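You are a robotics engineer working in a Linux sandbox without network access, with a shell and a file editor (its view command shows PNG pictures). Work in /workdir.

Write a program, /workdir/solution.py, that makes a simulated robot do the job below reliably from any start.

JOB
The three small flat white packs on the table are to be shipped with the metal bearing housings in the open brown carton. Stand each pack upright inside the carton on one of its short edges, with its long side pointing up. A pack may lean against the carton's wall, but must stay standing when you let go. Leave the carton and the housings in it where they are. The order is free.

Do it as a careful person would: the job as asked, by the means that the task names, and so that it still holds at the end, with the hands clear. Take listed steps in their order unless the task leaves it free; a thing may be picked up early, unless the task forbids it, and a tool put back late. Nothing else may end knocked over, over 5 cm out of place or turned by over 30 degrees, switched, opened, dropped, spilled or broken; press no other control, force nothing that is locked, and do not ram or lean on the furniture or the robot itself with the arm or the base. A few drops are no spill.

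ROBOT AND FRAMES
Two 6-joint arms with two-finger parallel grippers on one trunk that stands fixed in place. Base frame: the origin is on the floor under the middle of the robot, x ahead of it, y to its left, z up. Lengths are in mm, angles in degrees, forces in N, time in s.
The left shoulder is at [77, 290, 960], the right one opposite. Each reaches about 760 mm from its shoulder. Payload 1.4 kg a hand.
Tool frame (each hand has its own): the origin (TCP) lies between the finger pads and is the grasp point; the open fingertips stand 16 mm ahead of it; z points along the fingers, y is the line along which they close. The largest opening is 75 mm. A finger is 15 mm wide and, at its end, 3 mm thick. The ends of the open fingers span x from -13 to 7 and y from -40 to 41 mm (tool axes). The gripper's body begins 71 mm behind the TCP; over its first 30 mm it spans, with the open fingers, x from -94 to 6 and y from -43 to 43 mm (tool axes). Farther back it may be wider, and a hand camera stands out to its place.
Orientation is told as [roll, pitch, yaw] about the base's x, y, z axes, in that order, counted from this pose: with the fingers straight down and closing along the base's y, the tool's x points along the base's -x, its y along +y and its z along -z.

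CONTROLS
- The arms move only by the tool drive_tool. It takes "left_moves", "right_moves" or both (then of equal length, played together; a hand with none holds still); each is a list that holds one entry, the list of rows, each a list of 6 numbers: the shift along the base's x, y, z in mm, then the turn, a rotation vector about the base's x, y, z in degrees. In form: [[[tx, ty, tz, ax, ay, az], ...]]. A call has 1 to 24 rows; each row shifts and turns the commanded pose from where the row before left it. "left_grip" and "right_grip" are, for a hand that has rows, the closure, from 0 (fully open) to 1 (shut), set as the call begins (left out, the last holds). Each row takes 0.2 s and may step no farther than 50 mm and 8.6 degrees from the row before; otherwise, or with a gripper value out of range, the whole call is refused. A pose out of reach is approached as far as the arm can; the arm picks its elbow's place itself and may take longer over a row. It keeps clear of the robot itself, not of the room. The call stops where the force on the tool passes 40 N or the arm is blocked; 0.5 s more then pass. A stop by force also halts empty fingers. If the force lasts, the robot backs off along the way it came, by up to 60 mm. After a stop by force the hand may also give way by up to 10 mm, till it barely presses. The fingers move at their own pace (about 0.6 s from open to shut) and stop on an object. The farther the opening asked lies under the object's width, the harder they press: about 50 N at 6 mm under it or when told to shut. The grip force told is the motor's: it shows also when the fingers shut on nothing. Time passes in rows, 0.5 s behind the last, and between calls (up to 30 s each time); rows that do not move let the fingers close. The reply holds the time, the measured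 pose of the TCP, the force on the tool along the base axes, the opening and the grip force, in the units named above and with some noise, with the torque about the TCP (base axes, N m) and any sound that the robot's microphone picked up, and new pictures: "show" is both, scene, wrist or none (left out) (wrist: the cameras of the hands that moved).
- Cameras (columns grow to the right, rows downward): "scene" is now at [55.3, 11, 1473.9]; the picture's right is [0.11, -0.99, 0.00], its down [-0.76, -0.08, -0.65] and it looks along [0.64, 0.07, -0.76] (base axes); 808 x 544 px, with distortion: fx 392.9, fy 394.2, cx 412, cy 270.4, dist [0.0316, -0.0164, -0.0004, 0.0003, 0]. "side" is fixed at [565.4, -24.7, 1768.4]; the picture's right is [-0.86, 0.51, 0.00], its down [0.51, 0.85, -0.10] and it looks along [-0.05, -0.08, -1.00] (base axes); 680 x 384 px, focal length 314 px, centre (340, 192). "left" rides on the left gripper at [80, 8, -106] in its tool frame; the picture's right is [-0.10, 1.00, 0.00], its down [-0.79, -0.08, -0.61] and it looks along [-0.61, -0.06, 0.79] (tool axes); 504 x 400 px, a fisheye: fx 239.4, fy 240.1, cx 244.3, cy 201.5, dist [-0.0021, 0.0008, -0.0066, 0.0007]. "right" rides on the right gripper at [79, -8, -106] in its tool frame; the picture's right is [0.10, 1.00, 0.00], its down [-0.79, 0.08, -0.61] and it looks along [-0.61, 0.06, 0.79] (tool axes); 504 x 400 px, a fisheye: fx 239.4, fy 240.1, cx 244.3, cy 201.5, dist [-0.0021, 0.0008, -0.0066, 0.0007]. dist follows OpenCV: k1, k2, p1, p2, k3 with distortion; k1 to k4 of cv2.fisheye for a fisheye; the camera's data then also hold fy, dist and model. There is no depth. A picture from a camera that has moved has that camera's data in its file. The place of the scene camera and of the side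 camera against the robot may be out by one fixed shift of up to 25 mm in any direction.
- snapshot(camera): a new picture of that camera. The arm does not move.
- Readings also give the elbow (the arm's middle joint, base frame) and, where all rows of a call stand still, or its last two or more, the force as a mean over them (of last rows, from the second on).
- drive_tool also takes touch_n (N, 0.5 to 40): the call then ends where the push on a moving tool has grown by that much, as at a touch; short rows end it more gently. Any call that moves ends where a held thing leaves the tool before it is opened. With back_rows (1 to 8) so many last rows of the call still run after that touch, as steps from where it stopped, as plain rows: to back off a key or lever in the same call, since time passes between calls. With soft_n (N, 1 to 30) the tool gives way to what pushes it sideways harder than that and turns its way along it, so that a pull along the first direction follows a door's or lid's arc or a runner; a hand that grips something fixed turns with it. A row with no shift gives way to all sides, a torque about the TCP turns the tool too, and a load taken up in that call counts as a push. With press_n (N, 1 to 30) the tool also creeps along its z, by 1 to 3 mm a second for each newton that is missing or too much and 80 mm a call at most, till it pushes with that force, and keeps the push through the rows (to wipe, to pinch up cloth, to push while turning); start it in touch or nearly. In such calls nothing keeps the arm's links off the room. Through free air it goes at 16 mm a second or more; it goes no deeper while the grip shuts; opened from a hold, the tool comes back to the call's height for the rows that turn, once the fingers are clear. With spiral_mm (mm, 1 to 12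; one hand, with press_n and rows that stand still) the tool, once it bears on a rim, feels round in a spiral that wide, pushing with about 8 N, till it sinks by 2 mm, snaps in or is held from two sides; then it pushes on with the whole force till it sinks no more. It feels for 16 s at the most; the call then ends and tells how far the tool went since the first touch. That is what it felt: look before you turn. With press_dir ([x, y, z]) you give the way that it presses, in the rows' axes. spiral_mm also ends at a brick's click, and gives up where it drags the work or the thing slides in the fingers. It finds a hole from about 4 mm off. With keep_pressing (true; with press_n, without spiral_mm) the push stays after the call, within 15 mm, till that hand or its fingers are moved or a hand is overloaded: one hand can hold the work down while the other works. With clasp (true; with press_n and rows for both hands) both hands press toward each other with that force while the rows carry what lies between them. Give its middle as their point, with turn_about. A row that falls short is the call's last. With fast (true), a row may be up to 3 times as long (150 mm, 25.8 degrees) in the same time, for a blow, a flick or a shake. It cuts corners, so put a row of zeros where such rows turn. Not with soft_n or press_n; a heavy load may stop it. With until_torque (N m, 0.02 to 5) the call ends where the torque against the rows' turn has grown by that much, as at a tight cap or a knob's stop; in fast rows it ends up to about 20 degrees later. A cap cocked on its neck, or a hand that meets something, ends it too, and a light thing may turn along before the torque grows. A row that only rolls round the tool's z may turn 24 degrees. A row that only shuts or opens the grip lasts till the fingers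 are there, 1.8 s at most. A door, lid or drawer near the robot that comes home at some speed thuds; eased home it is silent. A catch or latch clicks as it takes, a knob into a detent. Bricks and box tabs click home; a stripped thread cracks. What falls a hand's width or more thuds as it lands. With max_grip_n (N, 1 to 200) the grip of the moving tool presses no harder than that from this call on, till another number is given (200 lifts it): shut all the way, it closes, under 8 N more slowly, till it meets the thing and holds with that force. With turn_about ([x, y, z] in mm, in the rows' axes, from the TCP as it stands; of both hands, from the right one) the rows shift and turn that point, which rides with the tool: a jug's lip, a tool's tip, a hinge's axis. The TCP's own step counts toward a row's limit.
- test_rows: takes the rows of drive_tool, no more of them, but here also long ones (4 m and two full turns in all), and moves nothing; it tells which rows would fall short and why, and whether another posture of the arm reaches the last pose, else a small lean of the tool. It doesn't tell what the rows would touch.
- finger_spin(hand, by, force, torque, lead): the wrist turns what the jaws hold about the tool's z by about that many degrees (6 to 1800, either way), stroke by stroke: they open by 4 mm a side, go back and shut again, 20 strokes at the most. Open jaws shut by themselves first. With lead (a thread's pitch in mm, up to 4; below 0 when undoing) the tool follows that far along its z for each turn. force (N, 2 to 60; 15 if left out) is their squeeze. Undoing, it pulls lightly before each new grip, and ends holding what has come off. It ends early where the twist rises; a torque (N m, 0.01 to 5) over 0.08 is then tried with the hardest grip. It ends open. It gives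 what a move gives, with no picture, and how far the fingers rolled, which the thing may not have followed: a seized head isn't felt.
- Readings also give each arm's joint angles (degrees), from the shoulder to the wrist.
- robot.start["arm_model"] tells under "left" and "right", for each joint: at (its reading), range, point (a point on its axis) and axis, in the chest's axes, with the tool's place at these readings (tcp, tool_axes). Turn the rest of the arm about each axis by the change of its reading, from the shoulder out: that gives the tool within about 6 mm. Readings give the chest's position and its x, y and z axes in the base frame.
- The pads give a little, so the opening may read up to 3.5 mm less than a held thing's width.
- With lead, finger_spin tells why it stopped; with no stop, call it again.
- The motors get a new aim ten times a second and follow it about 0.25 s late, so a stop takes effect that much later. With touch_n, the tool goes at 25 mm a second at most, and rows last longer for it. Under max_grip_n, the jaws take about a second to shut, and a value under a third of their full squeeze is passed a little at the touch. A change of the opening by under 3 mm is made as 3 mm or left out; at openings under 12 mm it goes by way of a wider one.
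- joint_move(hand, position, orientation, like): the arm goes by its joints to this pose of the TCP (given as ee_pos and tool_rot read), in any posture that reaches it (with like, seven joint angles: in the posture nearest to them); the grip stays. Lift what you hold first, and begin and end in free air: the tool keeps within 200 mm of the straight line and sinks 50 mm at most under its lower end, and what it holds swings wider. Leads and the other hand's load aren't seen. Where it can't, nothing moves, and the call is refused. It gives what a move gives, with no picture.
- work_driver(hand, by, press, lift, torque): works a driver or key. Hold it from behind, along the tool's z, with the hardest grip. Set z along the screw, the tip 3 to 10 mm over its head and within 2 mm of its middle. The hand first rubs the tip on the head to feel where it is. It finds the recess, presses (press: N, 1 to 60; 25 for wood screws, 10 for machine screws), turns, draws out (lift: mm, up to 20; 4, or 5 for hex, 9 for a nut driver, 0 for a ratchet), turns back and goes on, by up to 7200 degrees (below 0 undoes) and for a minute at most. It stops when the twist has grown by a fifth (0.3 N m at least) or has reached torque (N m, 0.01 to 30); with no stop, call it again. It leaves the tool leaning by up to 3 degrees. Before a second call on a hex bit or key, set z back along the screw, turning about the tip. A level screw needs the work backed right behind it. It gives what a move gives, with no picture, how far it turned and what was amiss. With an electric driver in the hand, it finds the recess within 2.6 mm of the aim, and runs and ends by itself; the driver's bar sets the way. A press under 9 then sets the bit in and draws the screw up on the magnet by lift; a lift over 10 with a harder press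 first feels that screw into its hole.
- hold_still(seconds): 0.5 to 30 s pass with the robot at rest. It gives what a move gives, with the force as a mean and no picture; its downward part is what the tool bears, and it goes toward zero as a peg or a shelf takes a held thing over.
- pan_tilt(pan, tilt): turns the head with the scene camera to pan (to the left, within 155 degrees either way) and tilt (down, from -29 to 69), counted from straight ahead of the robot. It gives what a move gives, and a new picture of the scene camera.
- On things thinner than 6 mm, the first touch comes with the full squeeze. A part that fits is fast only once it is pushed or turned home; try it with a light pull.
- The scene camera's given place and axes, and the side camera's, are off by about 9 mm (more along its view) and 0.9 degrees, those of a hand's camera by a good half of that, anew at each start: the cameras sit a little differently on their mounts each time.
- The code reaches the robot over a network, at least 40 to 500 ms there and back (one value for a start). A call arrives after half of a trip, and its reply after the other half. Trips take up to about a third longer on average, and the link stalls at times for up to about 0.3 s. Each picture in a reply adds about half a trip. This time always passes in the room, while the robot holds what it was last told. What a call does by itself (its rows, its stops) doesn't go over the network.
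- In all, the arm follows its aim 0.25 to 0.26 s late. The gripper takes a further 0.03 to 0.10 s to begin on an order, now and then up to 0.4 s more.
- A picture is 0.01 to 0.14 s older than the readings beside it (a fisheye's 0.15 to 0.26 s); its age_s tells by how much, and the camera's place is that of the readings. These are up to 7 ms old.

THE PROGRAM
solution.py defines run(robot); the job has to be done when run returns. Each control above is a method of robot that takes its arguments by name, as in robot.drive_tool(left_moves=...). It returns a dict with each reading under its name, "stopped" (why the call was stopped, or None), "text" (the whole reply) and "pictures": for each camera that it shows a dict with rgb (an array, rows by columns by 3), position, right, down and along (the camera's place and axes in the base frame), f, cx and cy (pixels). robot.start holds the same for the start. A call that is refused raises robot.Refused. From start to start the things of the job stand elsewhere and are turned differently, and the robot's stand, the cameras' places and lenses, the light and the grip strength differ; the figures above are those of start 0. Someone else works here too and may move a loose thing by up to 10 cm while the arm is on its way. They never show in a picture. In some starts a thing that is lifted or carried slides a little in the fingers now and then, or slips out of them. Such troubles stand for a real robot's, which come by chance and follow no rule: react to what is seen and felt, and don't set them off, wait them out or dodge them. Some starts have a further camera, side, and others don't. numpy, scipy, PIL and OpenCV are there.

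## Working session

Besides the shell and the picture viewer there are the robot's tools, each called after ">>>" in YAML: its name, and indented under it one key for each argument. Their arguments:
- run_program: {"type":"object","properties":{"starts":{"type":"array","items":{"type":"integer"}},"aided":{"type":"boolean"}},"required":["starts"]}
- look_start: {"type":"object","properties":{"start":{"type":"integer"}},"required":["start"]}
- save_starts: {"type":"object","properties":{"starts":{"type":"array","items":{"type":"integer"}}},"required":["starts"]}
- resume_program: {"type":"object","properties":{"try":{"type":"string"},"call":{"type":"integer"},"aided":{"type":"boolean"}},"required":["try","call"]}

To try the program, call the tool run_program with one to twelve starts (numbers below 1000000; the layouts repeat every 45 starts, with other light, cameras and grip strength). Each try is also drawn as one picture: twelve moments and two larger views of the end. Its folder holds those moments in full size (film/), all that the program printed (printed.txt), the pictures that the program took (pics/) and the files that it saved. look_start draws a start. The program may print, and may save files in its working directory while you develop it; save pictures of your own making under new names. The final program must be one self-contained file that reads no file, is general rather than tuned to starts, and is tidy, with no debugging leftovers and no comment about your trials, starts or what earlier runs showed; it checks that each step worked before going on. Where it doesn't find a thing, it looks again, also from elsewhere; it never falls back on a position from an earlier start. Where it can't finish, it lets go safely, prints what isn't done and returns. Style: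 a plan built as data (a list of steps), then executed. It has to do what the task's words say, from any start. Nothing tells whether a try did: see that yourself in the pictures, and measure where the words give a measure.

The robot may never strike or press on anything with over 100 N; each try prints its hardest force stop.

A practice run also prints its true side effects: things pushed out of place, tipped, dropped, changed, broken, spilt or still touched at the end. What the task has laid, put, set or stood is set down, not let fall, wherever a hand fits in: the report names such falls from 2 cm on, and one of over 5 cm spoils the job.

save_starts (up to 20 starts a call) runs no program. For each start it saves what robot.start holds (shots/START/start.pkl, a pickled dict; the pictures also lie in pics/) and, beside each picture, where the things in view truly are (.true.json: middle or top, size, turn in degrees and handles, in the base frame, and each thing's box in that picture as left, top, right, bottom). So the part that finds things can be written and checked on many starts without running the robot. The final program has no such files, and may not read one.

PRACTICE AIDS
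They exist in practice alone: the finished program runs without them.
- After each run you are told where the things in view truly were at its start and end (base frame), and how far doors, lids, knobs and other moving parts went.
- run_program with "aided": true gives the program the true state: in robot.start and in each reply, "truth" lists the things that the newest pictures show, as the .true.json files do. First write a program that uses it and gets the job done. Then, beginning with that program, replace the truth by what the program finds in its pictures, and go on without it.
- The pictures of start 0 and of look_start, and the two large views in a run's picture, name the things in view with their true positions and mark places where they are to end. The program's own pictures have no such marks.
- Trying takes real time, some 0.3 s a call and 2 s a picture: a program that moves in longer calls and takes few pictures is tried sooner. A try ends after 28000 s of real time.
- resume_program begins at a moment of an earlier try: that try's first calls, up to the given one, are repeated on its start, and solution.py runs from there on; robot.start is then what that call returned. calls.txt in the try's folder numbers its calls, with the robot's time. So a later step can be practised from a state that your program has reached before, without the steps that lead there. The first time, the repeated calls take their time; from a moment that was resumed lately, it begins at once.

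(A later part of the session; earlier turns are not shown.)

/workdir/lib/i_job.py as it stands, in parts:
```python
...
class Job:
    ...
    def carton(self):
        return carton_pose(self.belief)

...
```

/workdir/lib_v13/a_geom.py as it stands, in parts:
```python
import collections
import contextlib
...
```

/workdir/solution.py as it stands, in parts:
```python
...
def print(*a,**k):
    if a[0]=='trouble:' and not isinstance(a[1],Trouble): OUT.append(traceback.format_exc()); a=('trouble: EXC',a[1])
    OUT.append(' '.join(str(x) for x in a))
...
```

>>> run_program:
  starts: [1125,1131,1138,1053,1054,1055,1056,1057,1059,1060,1061,1132]
  aided: true

```text
start 1125: the program ran to its end; ended at 614 s after 319 calls; force stops 0; side effects: none; picture: runs/059_start1125/film.png
truly, at the start (base frame, mm): blister pack middle [652.0, -214.0, 758.0], turned 4.0 degrees; housing carton top [642.0, -32.0, 753.0], turned -19.0 degrees; blister pack middle [695.0, 150.0, 758.0], turned -123.0 degrees; blister pack middle [659.0, 248.0, 758.0], turned -69.0 degrees; roll of hazard tape middle [541.0, 325.0, 774.0], turned -90.0 degrees; bearing in the bearing housing middle [591.0, 15.0, 776.0], slid to 0.0 (shut 0.0, open 7.0); bearing housing middle [591.0, 15.0, 763.0], turned -19.0 degrees; bearing in the bearing housing middle [569.0, -33.0, 776.0], slid to 0.0 (shut 0.0, open 7.0); bearing housing middle [569.0, -33.0, 763.0], turned -21.0 degrees; bearing in the bearing housing middle [648.0, -5.0, 776.0], slid to 0.0 (shut 0.0, open 7.0); open carton middle [642.0, -32.0, 806.0], turned -19.0 degrees; bearing housing middle [648.0, -5.0, 763.0], turned -19.0 degrees; bearing in the bearing housing middle [636.0, -59.0, 776.0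], slid to 0.0 (shut 0.0, open 7.0); bearing housing middle [636.0, -59.0, 763.0], turned -19.0 degrees; bearing in the bearing housing middle [712.0, -24.0, 776.0], slid to 0.0 (shut 0.0, open 7.0); bearing housing middle [712.0, -24.0, 763.0], turned -20.0 degrees
truly, at the end (base frame, mm): blister pack middle [622.0, -90.0, 788.0], turned 26.0 degrees; housing carton top [642.0, -32.0, 753.0], turned -20.0 degrees; blister pack middle [561.0, 33.0, 788.0], turned -155.0 degrees; blister pack middle [565.0, -70.0, 788.0], turned -154.0 degrees; roll of hazard tape middle [541.0, 325.0, 774.0], turned -90.0 degrees
truly, parts that move: bearing in the bearing housing slides from 0 (shut) to 7 (open) mm: 0 at the start, 0 to 0 on the way, 0 at the end
trouble: no pack is seen standing where it was put
trouble: the pack does not hang in the fingers as it should
done ['[  0. -62.  38.] 90', '[-98.  33.  38.] 90', '[  1. -61.  38.] 90', '[-59. -62.  38.] 90']

start 1131: the program ran to its end; ended at 673 s after 339 calls; force stops 0; side effects: none; picture: runs/059_start1131/film.png
truly, at the start (base frame, mm): blister pack middle [473.0, -140.0, 758.0], turned 63.0 degrees; housing carton top [642.0, 24.0, 753.0], turned 92.0 degrees; blister pack middle [659.0, 265.0, 758.0], turned -154.0 degrees; blister pack middle [510.0, 219.0, 758.0], turned 3.0 degrees; roll of hazard tape middle [478.0, 375.0, 774.0], turned -90.0 degrees; bearing in the bearing housing middle [609.0, 87.0, 776.0], slid to 0.0 (shut 0.0, open 7.0); bearing housing middle [609.0, 87.0, 763.0], turned 91.0 degrees; bearing in the bearing housing middle [615.0, 19.0, 776.0], slid to 0.0 (shut 0.0, open 7.0); bearing housing middle [615.0, 19.0, 763.0], turned 92.0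 degrees; open carton middle [642.0, 24.0, 806.0], turned 92.0 degrees; bearing in the bearing housing middle [668.0, 88.0, 776.0], slid to 0.0 (shut 0.0, open 7.0); bearing housing middle [668.0, 88.0, 763.0], turned 93.0 degrees; bearing in the bearing housing middle [617.0, -40.0, 776.0], slid to 0.0 (shut 0.0, open 7.0); bearing in the bearing housing middle [669.0, 28.0, 776.0], slid to 0.0 (shut 0.0, open 7.0); bearing housing middle [617.0, -40.0, 763.0], turned 92.0 degrees; bearing housing middle [669.0, 28.0, 763.0], turned 92.0 degrees
truly, at the end (base frame, mm): blister pack middle [585.0, -28.0, 788.0], turned -13.0 degrees; housing carton top [642.0, 24.0, 753.0], turned 92.0 degrees; blister pack middle [649.0, 124.0, 788.0], turned 167.0 degrees; blister pack middle [580.0, 77.0, 788.0], turned -13.0 degrees; roll of hazard tape middle [478.0, 375.0, 774.0], turned -90.0 degrees
truly, parts that move: bearing in the bearing housing slides from 0 (shut) to 7 (open) mm: 0 at the start, 0 to 0 on the way, 0 at the end
trouble: the left hand does not see the pack where it was
trouble: the left hand is held up on its way into the carton
trouble: no pack is seen standing where it was put
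trouble: no pack is seen standing where it was put
done ['[ 50. -59.  38.] 90', '[-100.   10.   38.] 90', '[-55. -60.  38.] 90']

start 1138: the program ran to its end; ended at 976 s after 480 calls; force stops 0; side effects: none; picture: runs/059_start1138/film.png
truly, at the start (base frame, mm): blister pack middle [413.0, -135.0, 758.0], turned -59.0 degrees; housing carton top [625.0, 22.0, 753.0], turned -89.0 degrees; blister pack middle [687.0, 193.0, 758.0], turned 20.0 degrees; blister pack middle [535.0, 326.0, 758.0], turned 98.0 degrees; bearing in the bearing housing middle [598.0, -42.0, 776.0], slid to 0.0 (shut 0.0, open 7.0); roll of hazard tape middle [460.0, 425.0, 774.0], turned -90.0 degrees; bearing housing middle [598.0, -42.0, 763.0], turned -88.0 degrees; bearing in the bearing housing middle [598.0, 19.0, 776.0], slid to 0.0 (shut 0.0, open 7.0); bearing housing middle [598.0, 19.0, 763.0], turned -89.0 degrees; bearing in the bearing housing middle [599.0, 90.0, 776.0], slid to 0.0 (shut 0.0, open 7.0); open carton middle [625.0, 22.0, 806.0], turned -89.0 degrees; bearing housing middle [599.0, 90.0, 763.0], turned -91.0 degrees; bearing in the bearing housing middle [657.0, -41.0, 776.0], slid to 0.0 (shut 0.0, open 7.0); bearing housing middle [657.0, -41.0, 763.0], turned -90.0 degrees; bearing in the bearing housing middle [652.0, 26.0, 776.0], slid to 0.0 (shut 0.0, open 7.0); bearing in the bearing housing middle [651.0, 86.0, 776.0], slid to 0.0 (shut 0.0, open 7.0)
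truly, at the end (base frame, mm): blister pack middle [640.0, 123.0, 788.0], turned -43.0 degrees; housing carton top [624.0, 23.0, 753.0], turned -89.0 degrees; blister pack middle [564.0, 18.0, 788.0], turned -43.0 degrees; blister pack middle [574.0, 69.0, 789.0], turned 1.0 degrees; roll of hazard tape middle [460.0, 425.0, 774.0], turned -90.0 degrees
truly, parts that move: bearing in the bearing housing slides from 0 (shut) to 7 (open) mm: 0 at the start, 0 to 0 on the way, 0 at the end
trouble: no pack is seen standing where it was put
trouble: the pack does not hang in the fingers as it should
trouble: the left hand is held up on its way into the carton
trouble: no pack is seen standing where it was put
not done: 2 of the 3 packs not seen standing upright in the carton
done ['[-100.   18.   38.] 90', '[  4. -60.  38.] 90', '[-47. -49.  39.] 110']

start 1053: the program ran to its end; ended at 362 s after 209 calls; force stops 0; side effects: none; picture: runs/059_start1053/film.png
truly, at the start (base frame, mm): blister pack middle [577.0, -204.0, 758.0], turned -119.0 degrees; housing carton top [532.0, -9.0, 753.0], turned -150.0 degrees; blister pack middle [594.0, 228.0, 758.0], turned -131.0 degrees; blister pack middle [440.0, 169.0, 758.0], turned 68.0 degrees; roll of hazard tape middle [482.0, 375.0, 774.0], turned -90.0 degrees; bearing in the bearing housing middle [516.0, 13.0, 776.0], slid to 0.0 (shut 0.0, open 7.0); bearing in the bearing housing middle [463.0, -17.0, 776.0], slid to 0.0 (shut 0.0, open 7.0); bearing housing middle [516.0, 13.0, 763.0], turned -150.0 degrees; bearing housing middle [463.0, -17.0, 763.0], turned -148.0 degrees; open carton middle [532.0, -9.0, 806.0], turned -150.0 degrees; bearing in the bearing housing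 middle [579.0, 47.0, 776.0], slid to 0.0 (shut 0.0, open 7.0); bearing housing middle [579.0, 47.0, 763.0], turned -152.0 degrees; bearing in the bearing housing middle [549.0, -31.0, 776.0], slid to 0.0 (shut 0.0, open 7.0); bearing in the bearing housing middle [492.0, -68.0, 776.0], slid to 0.0 (shut 0.0, open 7.0); bearing housing middle [549.0, -31.0, 763.0], turned -149.0 degrees; bearing in the bearing housing middle [601.0, -1.0, 776.0], slid to 0.0 (shut 0.0, open 7.0)
truly, at the end (base frame, mm): blister pack middle [513.0, -83.0, 788.0], turned -151.0 degrees; housing carton top [532.0, -9.0, 753.0], turned -150.0 degrees; blister pack middle [446.0, -52.0, 788.0], turned -151.0 degrees; blister pack middle [475.0, 21.0, 788.0], turned 29.0 degrees; roll of hazard tape middle [482.0, 375.0, 774.0], turned -90.0 degrees
truly, parts that move: bearing in the bearing housing slides from 0 (shut) to 7 (open) mm: 0 at the start, 0 to 0 on the way, 0 at the end; servo press left start button slides from 0 (shut) to 5 (open) mm: -0 at the start, -0 to -0 on the way, -0 at the end
trouble: a pack stands too near the place that was meant for the next one
done ['[-53. -55.  38.] 90', '[-96.   6.  38.] 90', '[-34.  54.  38.] 90']

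start 1054: the program ran to its end; ended at 444 s after 247 calls; force stops 0; side effects: none; picture: runs/059_start1054/film.png
truly, at the start (base frame, mm): blister pack middle [403.0, -226.0, 758.0], turned 164.0 degrees; housing carton top [449.0, -35.0, 753.0], turned -46.0 degrees; blister pack middle [547.0, 264.0, 758.0], turned -142.0 degrees; blister pack middle [430.0, 146.0, 758.0], turned -174.0 degrees; bearing in the bearing housing middle [383.0, -3.0, 776.0], slid to 0.0 (shut 0.0, open 7.0); bearing in the bearing housing middle [432.0, -56.0, 776.0], slid to 0.0 (shut 0.0, open 7.0); open carton middle [449.0, -35.0, 806.0], turned -46.0 degrees; bearing housing middle [383.0, -3.0, 763.0], turned -48.0 degrees; roll of hazard tape middle [350.0, 325.0, 774.0], turned -90.0 degrees; bearing housing middle [432.0, -56.0, 763.0], turned -46.0 degrees; bearing in the bearing housing middle [473.0, -100.0, 776.0], slid to 0.0 (shut 0.0, open 7.0); bearing in the bearing housing middle [424.0, 29.0, 776.0], slid to 0.0 (shut 0.0, open 7.0); bearing housing middle [473.0, -100.0, 763.0], turned -44.0 degrees; bearing in the bearing housing middle [466.0, -13.0, 776.0], slid to 0.0 (shut 0.0, open 7.0); bearing housing middle [424.0, 29.0, 763.0], turned -46.0 degrees; bearing housing middle [466.0, -13.0, 763.0], turned -45.0 degrees
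truly, at the end (base frame, mm): blister pack middle [450.0, -116.0, 788.0], turned 148.0 degrees; housing carton top [449.0, -37.0, 753.0], turned -45.0 degrees; blister pack middle [375.0, -35.0, 788.0], turned 148.0 degrees; blister pack middle [451.0, 40.0, 788.0], turned 148.0 degrees; roll of hazard tape middle [350.0, 325.0, 774.0], turned -90.0 degrees
truly, parts that move: bearing in the bearing housing slides from 0 (shut) to 7 (open) mm: 0 at the start, 0 to 0 on the way, 0 at the end
trouble: the pack slipped out of the fingers
trouble: the pack slipped out of the fingers
done ['[ 56. -54.  38.] 90', '[-54. -51.  38.] 90', '[ 57. -55.  38.] 90', '[-53.  56.  38.] 90']

start 1055: the program ran to its end; ended at 431 s after 248 calls; force stops 0; side effects: none; picture: runs/059_start1055/film.png
truly, at the start (base frame, mm): blister pack middle [438.0, -253.0, 758.0], turned 177.0 degrees; housing carton top [576.0, -65.0, 753.0], turned 123.0 degrees; blister pack middle [632.0, 207.0, 758.0], turned 76.0 degrees; blister pack middle [497.0, 187.0, 758.0], turned -104.0 degrees; roll of hazard tape middle [411.0, 325.0, 774.0], turned -90.0 degrees; bearing in the bearing housing middle [515.0, -29.0, 776.0], slid to 0.0 (shut 0.0, open 7.0); bearing housing middle [515.0, -29.0, 763.0], turned 122.0 degrees; bearing in the bearing housing middle [565.0, 3.0, 776.0], slid to 0.0 (shut 0.0, open 7.0); bearing housing middle [565.0, 3.0, 763.0], turned 125.0 degrees; open carton middle [576.0, -65.0, 806.0], turned 123.0 degrees; bearing in the bearing housing middle [555.0, -83.0, 776.0], slid to 0.0 (shut 0.0, open 7.0); bearing housing middle [555.0, -83.0, 763.0], turned 124.0 degrees; bearing in the bearing housing middle [597.0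, -48.0, 776.0], slid to 0.0 (shut 0.0, open 7.0); bearing housing middle [597.0, -48.0, 763.0], turned 123.0 degrees; bearing in the bearing housing middle [588.0, -133.0, 776.0], slid to 0.0 (shut 0.0, open 7.0); bearing housing middle [588.0, -133.0, 763.0], turned 123.0 degrees
truly, at the end (base frame, mm): blister pack middle [558.0, -147.0, 788.0], turned -150.0 degrees; housing carton top [577.0, -65.0, 753.0], turned 123.0 degrees; blister pack middle [531.0, 21.0, 788.0], turned 30.0 degrees; blister pack middle [531.0, -94.0, 788.0], turned 30.0 degrees; roll of hazard tape middle [411.0, 325.0, 774.0], turned -90.0 degrees
truly, parts that move: bearing in the bearing housing slides from 0 (shut) to 7 (open) mm: 0 at the start, 0 to 0 on the way, 0 at the end; servo press left start button slides from 0 (shut) to 5 (open) mm: -0 at the start, -0 to -0 on the way, -0 at the end
trouble: the right hand does not see the pack where it was
done ['[ 58. -61.  38.] 90', '[-97.   8.  38.] 90', '[ -1. -54.  38.] 90']

start 1056: the program ran to its end; ended at 388 s after 236 calls; force stops 0; side effects: none; picture: runs/059_start1056/film.png
truly, at the start (base frame, mm): blister pack middle [500.0, -40.0, 758.0], turned -164.0 degrees; housing carton top [583.0, 106.0, 753.0], turned -166.0 degrees; blister pack middle [642.0, 343.0, 758.0], turned -85.0 degrees; blister pack middle [449.0, 303.0, 758.0], turned -67.0 degrees; roll of hazard tape middle [434.0, 425.0, 774.0], turned -90.0 degrees; bearing in the bearing housing middle [515.0, 118.0, 776.0], slid to 0.0 (shut 0.0, open 7.0); bearing housing middle [515.0, 118.0, 763.0], turned -165.0 degrees; bearing in the bearing housing middle [529.0, 61.0, 776.0], slid to 0.0 (shut 0.0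, open 7.0); bearing in the bearing housing middle [574.0, 132.0, 776.0], slid to 0.0 (shut 0.0, open 7.0); bearing housing middle [529.0, 61.0, 763.0], turned -167.0 degrees; bearing housing middle [574.0, 132.0, 763.0], turned -166.0 degrees; open carton middle [583.0, 106.0, 806.0], turned -166.0 degrees; bearing in the bearing housing middle [593.0, 80.0, 776.0], slid to 0.0 (shut 0.0, open 7.0); bearing housing middle [593.0, 80.0, 763.0], turned -166.0 degrees; bearing in the bearing housing middle [644.0, 147.0, 776.0], slid to 0.0 (shut 0.0, open 7.0); bearing housing middle [644.0, 147.0, 763.0], turned -168.0 degrees
truly, at the end (base frame, mm): blister pack middle [490.0, 85.0, 788.0], turned -122.0 degrees; housing carton top [583.0, 106.0, 753.0], turned -166.0 degrees; blister pack middle [603.0, 48.0, 788.0], turned 130.0 degrees; blister pack middle [558.0, 157.0, 788.0], turned 58.0 degrees; roll of hazard tape middle [434.0, 425.0, 774.0], turned -90.0 degrees
truly, parts that move: bearing in the bearing housing slides from 0 (shut) to 7 (open) mm: 0 at the start, 0 to 0 on the way, 0 at the end
trouble: a pack stands too near the place that was meant for the next one
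done ['[-95.   2.  38.] 90', '[-12.  57.  38.] 90', '[  5. -61.  38.] 90', '[-12.  56.  38.] 90']

start 1057: the program ran to its end; ended at 375 s after 211 calls; force stops 0; side effects: none; picture: runs/059_start1057/film.png
truly, at the start (base frame, mm): blister pack middle [351.0, -129.0, 758.0], turned -5.0 degrees; housing carton top [391.0, 41.0, 753.0], turned -88.0 degrees; blister pack middle [591.0, 293.0, 758.0], turned 177.0 degrees; blister pack middle [459.0, 292.0, 758.0], turned 42.0 degrees; bearing in the bearing housing middle [365.0, -23.0, 776.0], slid to 0.0 (shut 0.0, open 7.0); bearing in the bearing housing middle [364.0, 37.0, 776.0], slid to 0.0 (shut 0.0, open 7.0); bearing in the bearing housing middle [364.0, 109.0, 776.0], slid to 0.0 (shut 0.0, open 7.0); open carton middle [391.0, 41.0, 806.0], turned -88.0 degrees; bearing housing middle [365.0, -23.0, 763.0], turned -87.0 degrees; bearing housing middle [364.0, 37.0, 763.0], turned -88.0 degrees; bearing housing middle [364.0, 109.0, 763.0], turned -90.0 degrees; bearing in the bearing housing middle [416.0, 105.0, 776.0], slid to 0.0 (shut 0.0, open 7.0); bearing in the bearing housing middle [424.0, -22.0, 776.0], slid to 0.0 (shut 0.0, open 7.0); bearing housing middle [416.0, 105.0, 763.0], turned -88.0 degrees; bearing in the bearing housing middle [418.0, 46.0, 776.0], slid to 0.0 (shut 0.0, open 7.0); bearing housing middle [424.0, -22.0, 763.0], turned -89.0 degrees
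truly, at the end (base frame, mm): blister pack middle [332.0, 21.0, 788.0], turned -40.0 degrees; housing carton top [391.0, 41.0, 753.0], turned -88.0 degrees; blister pack middle [408.0, 138.0, 788.0], turned 140.0 degrees; blister pack middle [333.0, 92.0, 788.0], turned -40.0 degrees; roll of hazard tape middle [355.0, 418.0, 774.0], turned -90.0 degrees; bearing in the bearing housing middle [363.0, 108.0, 776.0], slid to 0.0 (shut 0.0, open 7.0); bearing housing middle [363.0, 108.0, 763.0], turned -89.0 degrees; bearing in the bearing housing middle [416.0, 105.0, 776.0], slid to 0.0 (shut 0.0, open 7.0); bearing housing middle [416.0, 105.0, 763.0], turned -88.0 degrees
truly, parts that move: bearing in the bearing housing slides from 0 (shut) to 7 (open) mm: 0 at the start, 0 to 0 on the way, 0 at the end
done ['[ 18. -60.  38.] 90', '[-96.  20.  38.] 90', '[-53. -56.  38.] 90']

start 1059: the program ran to its end; ended at 354 s after 196 calls; force stops 0; side effects: none; picture: runs/059_start1059/film.png
truly, at the start (base frame, mm): blister pack middle [486.0, -212.0, 758.0], turned -93.0 degrees; housing carton top [502.0, -38.0, 753.0], turned -26.0 degrees; blister pack middle [648.0, 214.0, 758.0], turned -40.0 degrees; blister pack middle [466.0, 270.0, 758.0], turned 13.0 degrees; bearing in the bearing housing middle [457.0, 14.0, 776.0], slid to 0.0 (shut 0.0, open 7.0); bearing housing middle [457.0, 14.0, 763.0], turned -26.0 degrees; bearing in the bearing housing middle [429.0, -30.0, 776.0], slid to 0.0 (shut 0.0, open 7.0); bearing housing middle [429.0, -30.0, 763.0], turned -28.0 degrees; roll of hazard tape middle [472.0, 375.0, 774.0], turned -90.0 degrees; open carton middle [502.0, -38.0, 806.0], turned -26.0 degrees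; bearing in the bearing housing middle [511.0, -12.0, 776.0], slid to 0.0 (shut 0.0, open 7.0); bearing housing middle [511.0, -12.0, 763.0], turned -26.0 degrees; bearing in the bearing housing middle [493.0, -64.0, 776.0], slid to 0.0 (shut 0.0, open 7.0); bearing housing middle [493.0, -64.0, 763.0], turned -26.0 degrees; bearing in the bearing housing middle [573.0, -39.0, 776.0], slid to 0.0 (shut 0.0, open 7.0); bearing housing middle [573.0, -39.0, 763.0], turned -27.0 degrees
truly, at the end (base frame, mm): blister pack middle [506.0, -103.0, 788.0], turned -166.0 degrees; housing carton top [503.0, -38.0, 753.0], turned -26.0 degrees; blister pack middle [443.0, -72.0, 788.0], turned 14.0 degrees; blister pack middle [489.0, 32.0, 788.0], turned 14.0 degrees; roll of hazard tape middle [472.0, 375.0, 774.0], turned -90.0 degrees
truly, parts that move: bearing in the bearing housing slides from 0 (shut) to 7 (open) mm: 0 at the start, 0 to 0 on the way, 0 at the end
trouble: a pack stands too near the place that was meant for the next one
done ['[ 30. -57.  38.] 90', '[-44.  56.  38.] 90', '[ 31. -57.  38.] 90', '[-39. -57.  38.] 90', '[-43.  57.  38.] 90']

start 1060: the program ran to its end; ended at 348 s after 197 calls; force stops 0; side effects: none; picture: runs/059_start1060/film.png
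truly, at the start (base frame, mm): blister pack middle [411.0, -212.0, 758.0], turned -163.0 degrees; housing carton top [499.0, -10.0, 753.0], turned -168.0 degrees; blister pack middle [518.0, 223.0, 758.0], turned 39.0 degrees; blister pack middle [404.0, 235.0, 758.0], turned 46.0 degrees; bearing in the bearing housing middle [431.0, 4.0, 776.0], slid to 0.0 (shut 0.0, open 7.0); bearing housing middle [431.0, 4.0, 763.0], turned -167.0 degrees; roll of hazard tape middle [340.0, 375.0, 774.0], turned -90.0 degrees; bearing in the bearing housing middle [491.0, 16.0, 776.0], slid to 0.0 (shut 0.0, open 7.0); open carton middle [499.0, -10.0, 806.0], turned -168.0 degrees; bearing housing middle [491.0, 16.0, 763.0], turned -168.0 degrees; bearing in the bearing housing middle [443.0, -53.0, 776.0], slid to 0.0 (shut 0.0, open 7.0); bearing housing middle [443.0, -53.0, 763.0], turned -169.0 degrees; bearing in the bearing housing middle [508.0, -36.0, 776.0], slid to 0.0 (shut 0.0, open 7.0); bearing in the bearing housing middle [561.0, 28.0, 776.0], slid to 0.0 (shut 0.0, open 7.0); bearing housing middle [508.0, -36.0, 763.0], turned -168.0 degrees; bearing housing middle [561.0, 28.0, 763.0], turned -170.0 degrees
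truly, at the end (base frame, mm): blister pack middle [499.0, -68.0, 788.0], turned -150.0 degrees; housing carton top [499.0, -11.0, 753.0], turned -168.0 degrees; blister pack middle [404.0, -23.0, 788.0], turned 30.0 degrees; blister pack middle [498.0, 46.0, 788.0], turned 30.0 degrees; roll of hazard tape middle [340.0, 375.0, 774.0], turned -90.0 degrees
truly, parts that move: bearing in the bearing housing slides from 0 (shut) to 7 (open) mm: 0 at the start, 0 to 0 on the way, 0 at the end
trouble: a pack stands too near the place that was meant for the next one
done ['[-95.   8.  38.] 90', '[10. 56. 38.] 90', '[-12. -56.  38.] 90', '[11. 56. 38.] 90']

start 1061: the program ran to its end; ended at 559 s after 281 calls; force stops 0; side effects: none; picture: runs/059_start1061/film.png
truly, at the start (base frame, mm): blister pack middle [550.0, -215.0, 758.0], turned -165.0 degrees; housing carton top [556.0, 11.0, 753.0], turned -11.0 degrees; blister pack middle [744.0, 200.0, 758.0], turned -90.0 degrees; blister pack middle [611.0, 257.0, 758.0], turned 136.0 degrees; bearing in the bearing housing middle [499.0, 50.0, 776.0], slid to 0.0 (shut 0.0, open 7.0); bearing housing middle [499.0, 50.0, 763.0], turned -11.0 degrees; bearing in the bearing housing middle [484.0, 0.0, 776.0], slid to 0.0 (shut 0.0, open 7.0); bearing housing middle [484.0, 0.0, 763.0], turned -13.0 degrees; bearing in the bearing housing middle [558.0, 39.0, 776.0], slid to 0.0 (shut 0.0, open 7.0); roll of hazard tape middle [549.0, 375.0, 774.0], turned -90.0 degrees; open carton middle [556.0, 11.0, 806.0], turned -11.0 degrees; bearing housing middle [558.0, 39.0, 763.0], turned -11.0 degrees; bearing in the bearing housing middle [554.0, -16.0, 776.0], slid to 0.0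 (shut 0.0, open 7.0); bearing housing middle [554.0, -16.0, 763.0], turned -11.0 degrees; bearing in the bearing housing middle [625.0, 29.0, 776.0], slid to 0.0 (shut 0.0, open 7.0); bearing housing middle [625.0, 29.0, 763.0], turned -12.0 degrees
truly, at the end (base frame, mm): blister pack middle [505.0, -34.0, 788.0], turned 115.0 degrees; housing carton top [556.0, 11.0, 753.0], turned -11.0 degrees; blister pack middle [517.0, 77.0, 788.0], turned -65.0 degrees; blister pack middle [587.0, 60.0, 788.0], turned 115.0 degrees; roll of hazard tape middle [549.0, 375.0, 774.0], turned -90.0 degrees
truly, parts that move: bearing in the bearing housing slides from 0 (shut) to 7 (open) mm: 0 at the start, 0 to 0 on the way, 0 at the end
trouble: the left hand does not see the pack where it was
trouble: a pack stands too near the place that was meant for the next one
trouble: the pack does not hang in the fingers as it should
done ['[-41. -54.  38.] 90', '[21. 54. 38.] 90', '[-51.  57.  38.] 90']

start 1132: the program ran to its end; ended at 373 s after 239 calls; force stops 0; side effects: none; picture: runs/059_start1132/film.png
truly, at the start (base frame, mm): blister pack middle [600.0, -212.0, 758.0], turned -3.0 degrees; housing carton top [623.0, 28.0, 753.0], turned -23.0 degrees; blister pack middle [650.0, 217.0, 758.0], turned 38.0 degrees; blister pack middle [535.0, 241.0, 758.0], turned 37.0 degrees; roll of hazard tape middle [492.0, 375.0, 774.0], turned -90.0 degrees; bearing in the bearing housing middle [575.0, 77.0, 776.0], slid to 0.0 (shut 0.0, open 7.0); bearing in the bearing housing middle [550.0, 31.0, 776.0], slid to 0.0 (shut 0.0, open 7.0); bearing housing middle [575.0, 77.0, 763.0], turned -23.0 degrees; bearing housing middle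 [550.0, 31.0, 763.0], turned -25.0 degrees; open carton middle [623.0, 28.0, 806.0], turned -23.0 degrees; bearing in the bearing housing middle [630.0, 55.0, 776.0], slid to 0.0 (shut 0.0, open 7.0); bearing housing middle [630.0, 55.0, 763.0], turned -22.0 degrees; bearing in the bearing housing middle [615.0, 2.0, 776.0], slid to 0.0 (shut 0.0, open 7.0); bearing housing middle [615.0, 2.0, 763.0], turned -23.0 degrees; bearing in the bearing housing middle [694.0, 32.0, 776.0], slid to 0.0 (shut 0.0, open 7.0); bearing in the bearing housing middle [671.0, -22.0, 776.0], slid to 0.0 (shut 0.0, open 7.0)
truly, at the end (base frame, mm): blister pack middle [580.0, -18.0, 788.0], turned -51.0 degrees; housing carton top [623.0, 28.0, 753.0], turned -23.0 degrees; blister pack middle [634.0, 88.0, 788.0], turned -51.0 degrees; blister pack middle [534.0, 76.0, 788.0], turned -51.0 degrees; roll of hazard tape middle [492.0, 375.0, 774.0], turned -90.0 degrees
truly, parts that move: bearing in the bearing housing slides from 0 (shut) to 7 (open) mm: 0 at the start, 0 to 0 on the way, 0 at the end; servo press left start button slides from 0 (shut) to 5 (open) mm: -0 at the start, -0 to -0 on the way, -0 at the end
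done ['[-13.  60.  38.] 90', '[-101.    9.   38.] 90', '[-22. -59.  38.] 90']
```

View /workdir/runs/059_start1138/film.png

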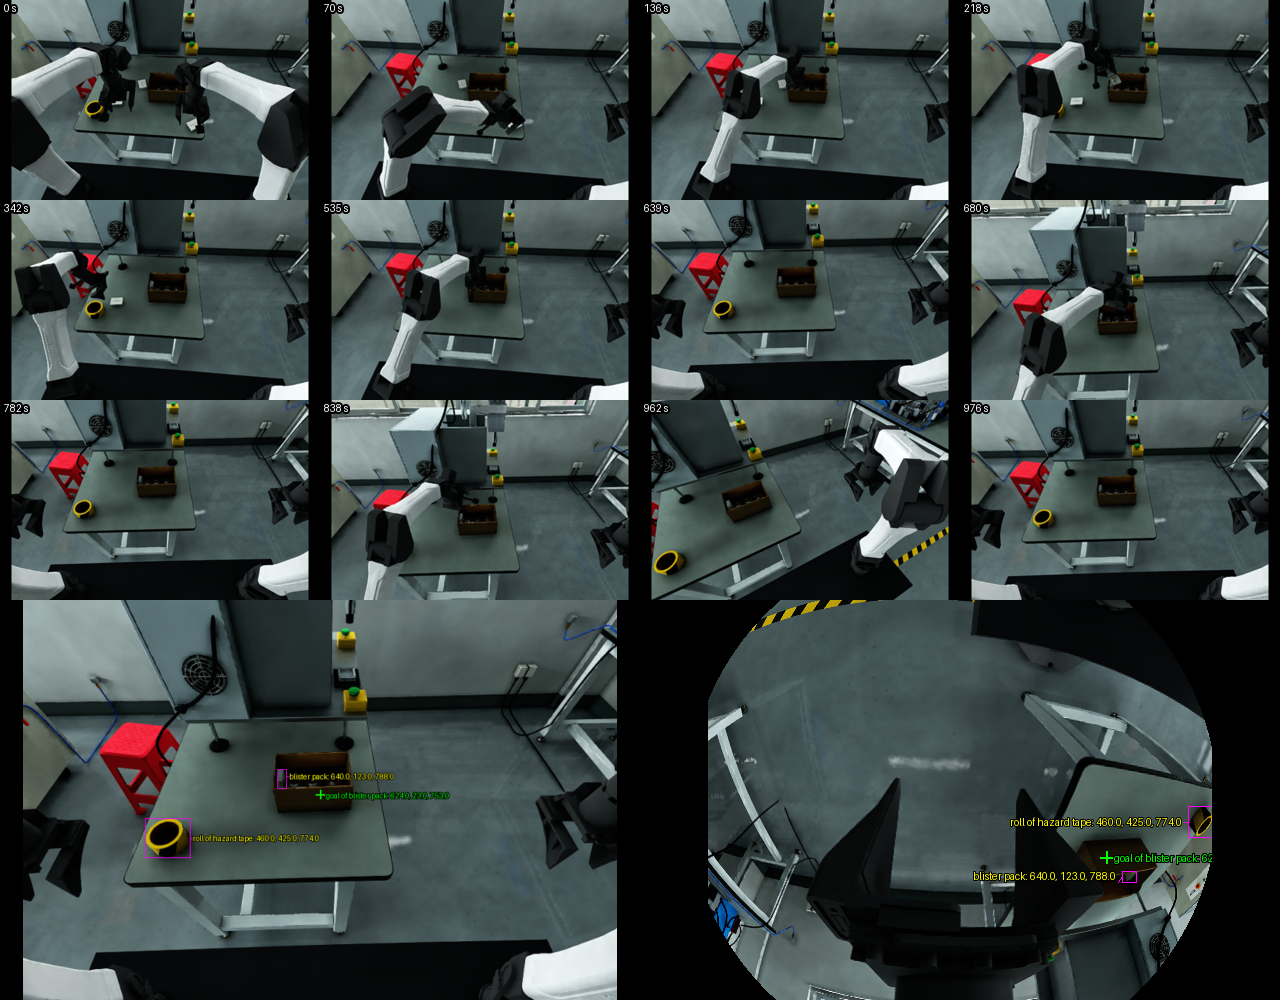

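```bash
cd /workdir && cat st.sh && cat lib/j_run.py
```

```text
#!/bin/bash
# st.sh run start pattern : filtered story
grep -n -E "${3:-^#|trouble|standing|stray|TEXT|nudge|fishing|done|\] pack|plan_drag|plan_hand}" /workdir/runs/$1_start$2/log.txt | grep -v -E "survey|orient|${X:-ZZZ}" | sed -E 's/ +/ /g; s/\[ /[/g; s/est\(c\) //; s/true-est/e/; s/the //g; s/\.0( |$)/\1/g; s/ (arch|slope|inward)=[-0-9.]+//g; s/ hand=.*//' | cut -c1-${W:-140} | sed -n "${4:-1},${5:-60}p"


# ----------------------------------------------------------------------------- the plan

Step = collections.namedtuple("Step", "what action arguments")
HANDOVER, NO_WAY = 22.0, 100.0           # costs
ROUNDS = 20


def grip_step(job, arm, number):
    return Step(f"grip the pack with the {arm.hand} hand", job.grip, (arm, number))


def handover_steps(job, giver, taker, number):
    return [Step(f"lay the pack down for the {taker.hand} hand", job.lay_down, (giver, taker, number)),
            grip_step(job, taker, number)]


def check_step(job, slot):
    return Step("check that the pack stands", job.check, (slot,))


def routes(job, number, gone):
    """For each hand, what it costs to get a pack well into it once the packs `gone` are away, and the steps."""
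    if number == IN_HAND:
        arm = job.loaded()
        found = {hand: (HANDOVER, handover_steps(job, arm, taker, number)) for hand, taker in job.arms.items()}
        if not arm.loose and (swing_of(arm.held) < 0
                              or plan_pivot(arm, job.carton, arm.held, -20, job.beside_carton(), job.table)):
            found[arm.hand] = (0.0, [])
        return found
    found, pack, blocks = {hand: [] for hand in SIDE}, job.lying[number], job.blocks(number, *gone)
    for hand, arm in job.arms.items():
        grip, steps = plan_grip(arm, pack, blocks), [grip_step(job, arm, number)]
        cost = grip.cost if grip else NO_WAY
        drag = cost > 9 and plan_drag(arm, job.pressers(arm), pack, blocks, job.table)
        if drag and drag.cost < cost:
            cost, grip, steps = drag.cost, drag.grip, [Step("draw the pack nearer", job.drag, (arm, number))] + steps
        for taker in job.arms.values():
            if taker is arm and grip and grip.tilt >= LEAST_TILT:
                found[hand].append((cost, steps))
            else:
                found[taker.hand].append((cost + HANDOVER * (taker is not arm),
                                          steps + handover_steps(job, arm, taker, number)))
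    return {hand: min(ways, key=lambda way: way[0]) for hand, ways in found.items()}


def open_slots(job):
    """The places at which either hand can still stand a pack; tight ones cost more."""
    slots = find_slots(job.arms["left"], job.carton, job.press) + find_slots(job.arms["right"], job.carton, job.press)
    slots.cost = slots.cost + (20 - slot_gap(slots, job.housings)) ** 2 + 2 * (slots.wall % 2 == 0)
    packs = job.standing_poses() + ([] if job.stray is None else [job.stray])
    return slots[slots_fit(job.arms, job.carton, slots, packs).all(0)]


def plan_looking(job):
    survey = Step("survey the table", job.survey, ())
    orient = [Step(f"orient the {hand} arm", job.orient, (arm,)) for hand, arm in job.arms.items() if not arm.oriented]
    return [Step("look for a pack that was lost over the carton", job.search_lost, ()), survey, *orient,
            *([survey] if orient else []), Step("look for hidden packs", job.search, ())]


def stray_moves(job):
    """Moves that may bring the stray pack to where it can be gripped, the most promising first.

    A pack that leans on a housing with its foot in the gap is not drawn farther that way, as it would wedge."""
    def cost_after(move):
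        plans = [job.fishing_plan(arm, move) for arm in job.arms.values()]
        return (min((plan.cost for plan in plans if plan), default=NO_WAY) + np.linalg.norm(move) / 15
                + NO_WAY * sum(vain @ unit(move) > 0.8 for vain in job.vain_moves)
                + distance(shift(move) @ pack, job.carton) / (20 if in_carton(job.carton, place(pack)) else -20))

    pack, flat = job.stray, lies_flat(job.stray)
    first, lean = unit(pack[:3, 0 if flat else 2] * (X + Y)), -pack[:3, 2] * pack[2, 2] * (pack[2, 3] < TABLE + 34)
    moves = [length * carry(turn(Z, angle), [first])[0]
             for angle in range(0, 360, 45 if flat else 90) for length in ((28, 55) if flat else (28,))]
    walls = job.walls_at(pack)
    least = min(pack_room(pack, walls), 0) - 3
    moves = [move for move in moves if lean @ unit(move) < 0.25
             and pack_room(shift(np.outer((0.3, 0.6, 1), move)) @ pack, walls).min() > least]
    return sorted(moves, key=cost_after)[:4]


def righting_moves(job):
    """Moves that tip the stray pack upright, or far enough to settle so, if it leans off a wall with its foot there."""
    leaning = in_carton(job.carton, place(job.stray)) and as_standing(job.carton, job.stray, 40)
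    if not leaning or job.vain_moves:
        return []
    wall, _, out = leaning
    return [(left - out) * wall_frame(job.carton, wall, 0)[:3, 0] for left in (-3, 3, 7, 10) if out > left + 3]


def nudge_steps(job, what, moves):
    """The step for the first of the moves that a hand can make with the stray pack."""
    top, blocks = job.around_stray()
    for move in moves:
        nudges = [(plan, arm) for arm in job.arms.values() if (plan := plan_nudge(arm, job.stray, move, top, blocks))]
        if nudges:
            plan, arm = min(nudges, key=lambda nudge: nudge[0].cost)
            return [Step(what, job.nudge, (arm, nudge_way(job.stray, move, top, plan)))]
    return []


def plan_recovery(job):
    """The step that rights a pack which has fallen badly, picks it up, or draws it to where it can be picked up.

    One that only leans a little, out of the fingers' reach, is left standing."""
    if job.stray is None or job.loaded() or job.tries_left["fishing"] <= 0:
        return []
    job.tries_left["fishing"] -= 1
    righting = nudge_steps(job, "tip the leaning pack upright", righting_moves(job))
    if righting:
        return righting
    grips = [(plan.cost, hand) for hand, arm in job.arms.items() if (plan := job.fishing_plan(arm))]
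    fishing = [Step("pick up the fallen pack", job.fish, (job.arms[hand],)) for _, hand in sorted(grips)[:1]]
    if grips and min(grips)[0] < HANDOVER:
        return fishing
    if in_carton(job.carton, place(job.stray)) and as_standing(job.carton, job.stray, 24):
        return []
    return nudge_steps(job, "draw the fallen pack into the open", stray_moves(job)) or fishing


def plan_packing(job):
    """The steps that stand the packs which are left, in the order and at the places that are easiest."""
    first = (IN_HAND,) if job.loaded() else ()
    if not first and not job.lying:
        return [check_step(job, slot) for slot in job.standing]
    route = functools.cache(lambda number, gone: routes(job, number, gone))
    orders = {order: [route(number, frozenset(order[:n])) for n, number in enumerate(order)]
              for order in (first + rest for rest in itertools.permutations(job.lying))}
    slots = open_slots(job)
    order, slots = assign(slots, slots_fit(job.arms, job.carton, slots, standing_pose(job.carton, slots)),
                          {order: [[way[hand][0] for hand in SIDE] for way in ways] for order, ways in orders.items()})
    if not order:
        raise Trouble("there is no place left in the carton that a hand can reach")
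    plan = []
    for way, slot in zip(orders[order], slots):
        arm = job.arms[slot.hand]
        plan += [Step("confirm that the next place is free", job.confirm_slot, (slot,)), *way[slot.hand][1],
                 Step("turn the pack upright", job.pivot, (arm, slot_swing(slot))),
                 Step("stand the pack in the carton", job.lower, (arm, slot)), check_step(job, slot)]
    return plan + [check_step(job, slot) for slot in job.standing + slots[:-1]]


def plan_closing(job):
    """Lays down a pack that is still held, and takes both hands clear."""
    arm = job.loaded()
    plan = [Step("back out", job.back_out, (arm,)), Step("lay the pack down", job.lay_down, (arm, arm, IN_HAND))]
    return (plan if arm else []) + [Step(f"park the {hand} arm", job.park, (arm,)) for hand, arm in job.arms.items()]


def execute(plan):
    for step in plan:
        print(step.what)
        step.action(*step.arguments)


def attempt(job, *planners):
    """Makes and executes the plans in turn, and tells whether all their steps have worked."""
    try:
        for planner in planners:
            execute(planner(job))
    except (Trouble, ValueError, IndexError, cv2.error) as trouble:
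        print("trouble:", trouble)
        return False
    return True


def run(robot):
    job = Job(robot)
    for _ in range(ROUNDS):
        worked = attempt(job, plan_looking, *[plan_recovery] * 3, plan_packing)
        if worked and (job.upright() >= PACKS or min(job.tries_left.values()) <= 0):
            break
    for _ in range(3):
        if attempt(job, plan_closing):
            break
    if job.upright() < PACKS:
        print(f"not done: {PACKS - job.upright()} of the {PACKS} packs not seen standing upright in the carton")
```

```bash
cd /workdir && python - <<'E'
p='lib/a_geom.py'
s=open(p).read()
doc='''"""Stands the three blister packs upright in the carton, between its walls and the housings.

A pack is gripped by its long edges, turned upright in the fingers against the table and lowered into the carton.
Each round builds a list of steps from what the cameras show and executes it; a step that fails its check ends the round.
"""
'''
if not s.startswith('"""'):
    open(p,'w').write(doc+s)
E
grep -n "def pivot" -A32 lib/i_job.py; grep -n "def plan_grip" -A12 lib/h_plan.py; awk 'length>120' lib/*.py
```

```text
441:    def pivot(self, arm, swing):
442-        """Turns the held pack between the pads, against the carton's outside, till it hangs as the slot needs."""
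443-        for aim in (swing - 4, swing - 10, swing - 14, None):
444-            if swing_of(arm.held) < swing + 3:
445-                return
446-            if aim is None:
447-                arm.fail("cannot turn the pack between its pads")
448-            plan = plan_pivot(arm, self.carton, arm.held, aim, self.beside_carton(), self.table)
449-            if not plan:
450-                raise Trouble("there is no place to turn the pack upright")
451-            self.line_up(arm, lambda: pivot_way(self.carton, arm.held, aim, plan)[-1])
452-            way = pivot_way(self.carton, arm.held, aim, plan)
453-            self.travel(arm, way[0])
454-            arm.way_out, arm.squeeze = way[-2:], SLACK_GRIP
455-            for poses in (way[1:3], way[3:5], way[5:7]):
456-                arm.glide(*poses, pace=0.4)
457-                arm.settle(poses[-1], 3)
458-            arm.held, arm.squeeze = swung(arm.held, swing_of(arm.held) - aim), FIRM_GRIP
459-            self.back_out(arm)
460-            self.sight_held(arm)
461-
462-    def lower(self, arm, slot):
463-        """Lets the pack down along the wall into the gap beside the housings, and lets go once it is down."""
464-        self.line_up(arm, lambda: slot_way(arm, self.carton, slot, arm.held)[0])
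465-        if swing_of(arm.held) > slot_swing(slot) + 5:
466-            raise Trouble("the pack has turned in the fingers")
467-        way = slot_way(arm, self.carton, slot, arm.held)
468-        arm.settle(way[0], 3)
469-        arm.way_out = way[2::-1]
470-        arm.glide(*way[1:4], pace=0.4)
471-        if arm.settle(way[3], 2) > 12 or place(arm.tool())[2] - place(way[3])[2] > 7:
472-            arm.fail("is held up on its way into the carton")
473-        see_carton(arm, arm.look())
59:def plan_grip(arm, pack, blocks):
60-    return grips(choices(), arm, lambda o: pack, blocks, np.arange(0, 49, 4), (-6, -3, 0, 3, 6)).cheapest()
61-
62-
63-def drag_path(o):
64-    """The shifts that a pack goes through as it is drawn along; it may first swerve round something."""
65-    moves = [vector(share * o.length, min(4 * share, (1 - share) / 0.75) * o.swerve, 0) for share in DRAG_SHARES]
66-    return np.array([place(turn(Z, o.toward) @ shift(move)) for move in moves])
67-
68-
69-def drag_way(arm, pack, path, o):
70-    """From hovering to the shut fingers' tips on the pack, along the path and up again."""
71-    tool = turn(Z, bearing(arm.hand, pack) + o.aside) @ turn(Y, -o.tilt) @ turn(Z, o.roll) @ DOWN
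Each round builds a list of steps from what the cameras show and executes it; a step that fails its check ends the round.
```

```bash
cd /workdir && python - <<'E'
p='lib/a_geom.py'
s=open(p).read()
body=s[s.index('import collections'):]
doc='''"""Stands the three blister packs upright in the carton, between its walls and the housings.

A pack is gripped on the table, turned upright between the pads against the carton's outside and lowered along a wall.
Each round builds a list of steps from what the cameras show and executes it; a step that fails ends the round.
"""
'''
open(p,'w').write(doc+body)
E
awk 'length>120' lib/*.py; ./mk.sh final; head -8 solution.py; grep -n -E "truth|open\(|pickle|imwrite|\.save|TODO|debug" solution.py; cp -r lib lib_v14; md5sum solution.py; python -c "import solution; print('imports ok')"
```

```text
2347 solution.py
"""Stands the three blister packs upright in the carton, between its walls and the housings.

A pack is gripped on the table, turned upright between the pads against the carton's outside and lowered along a wall.
Each round builds a list of steps from what the cameras show and executes it; a step that fails ends the round.
"""
import collections
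import contextlib
import copy
b732e3aa736c139f54eb6bf6e9002738  solution.py
imports ok
```

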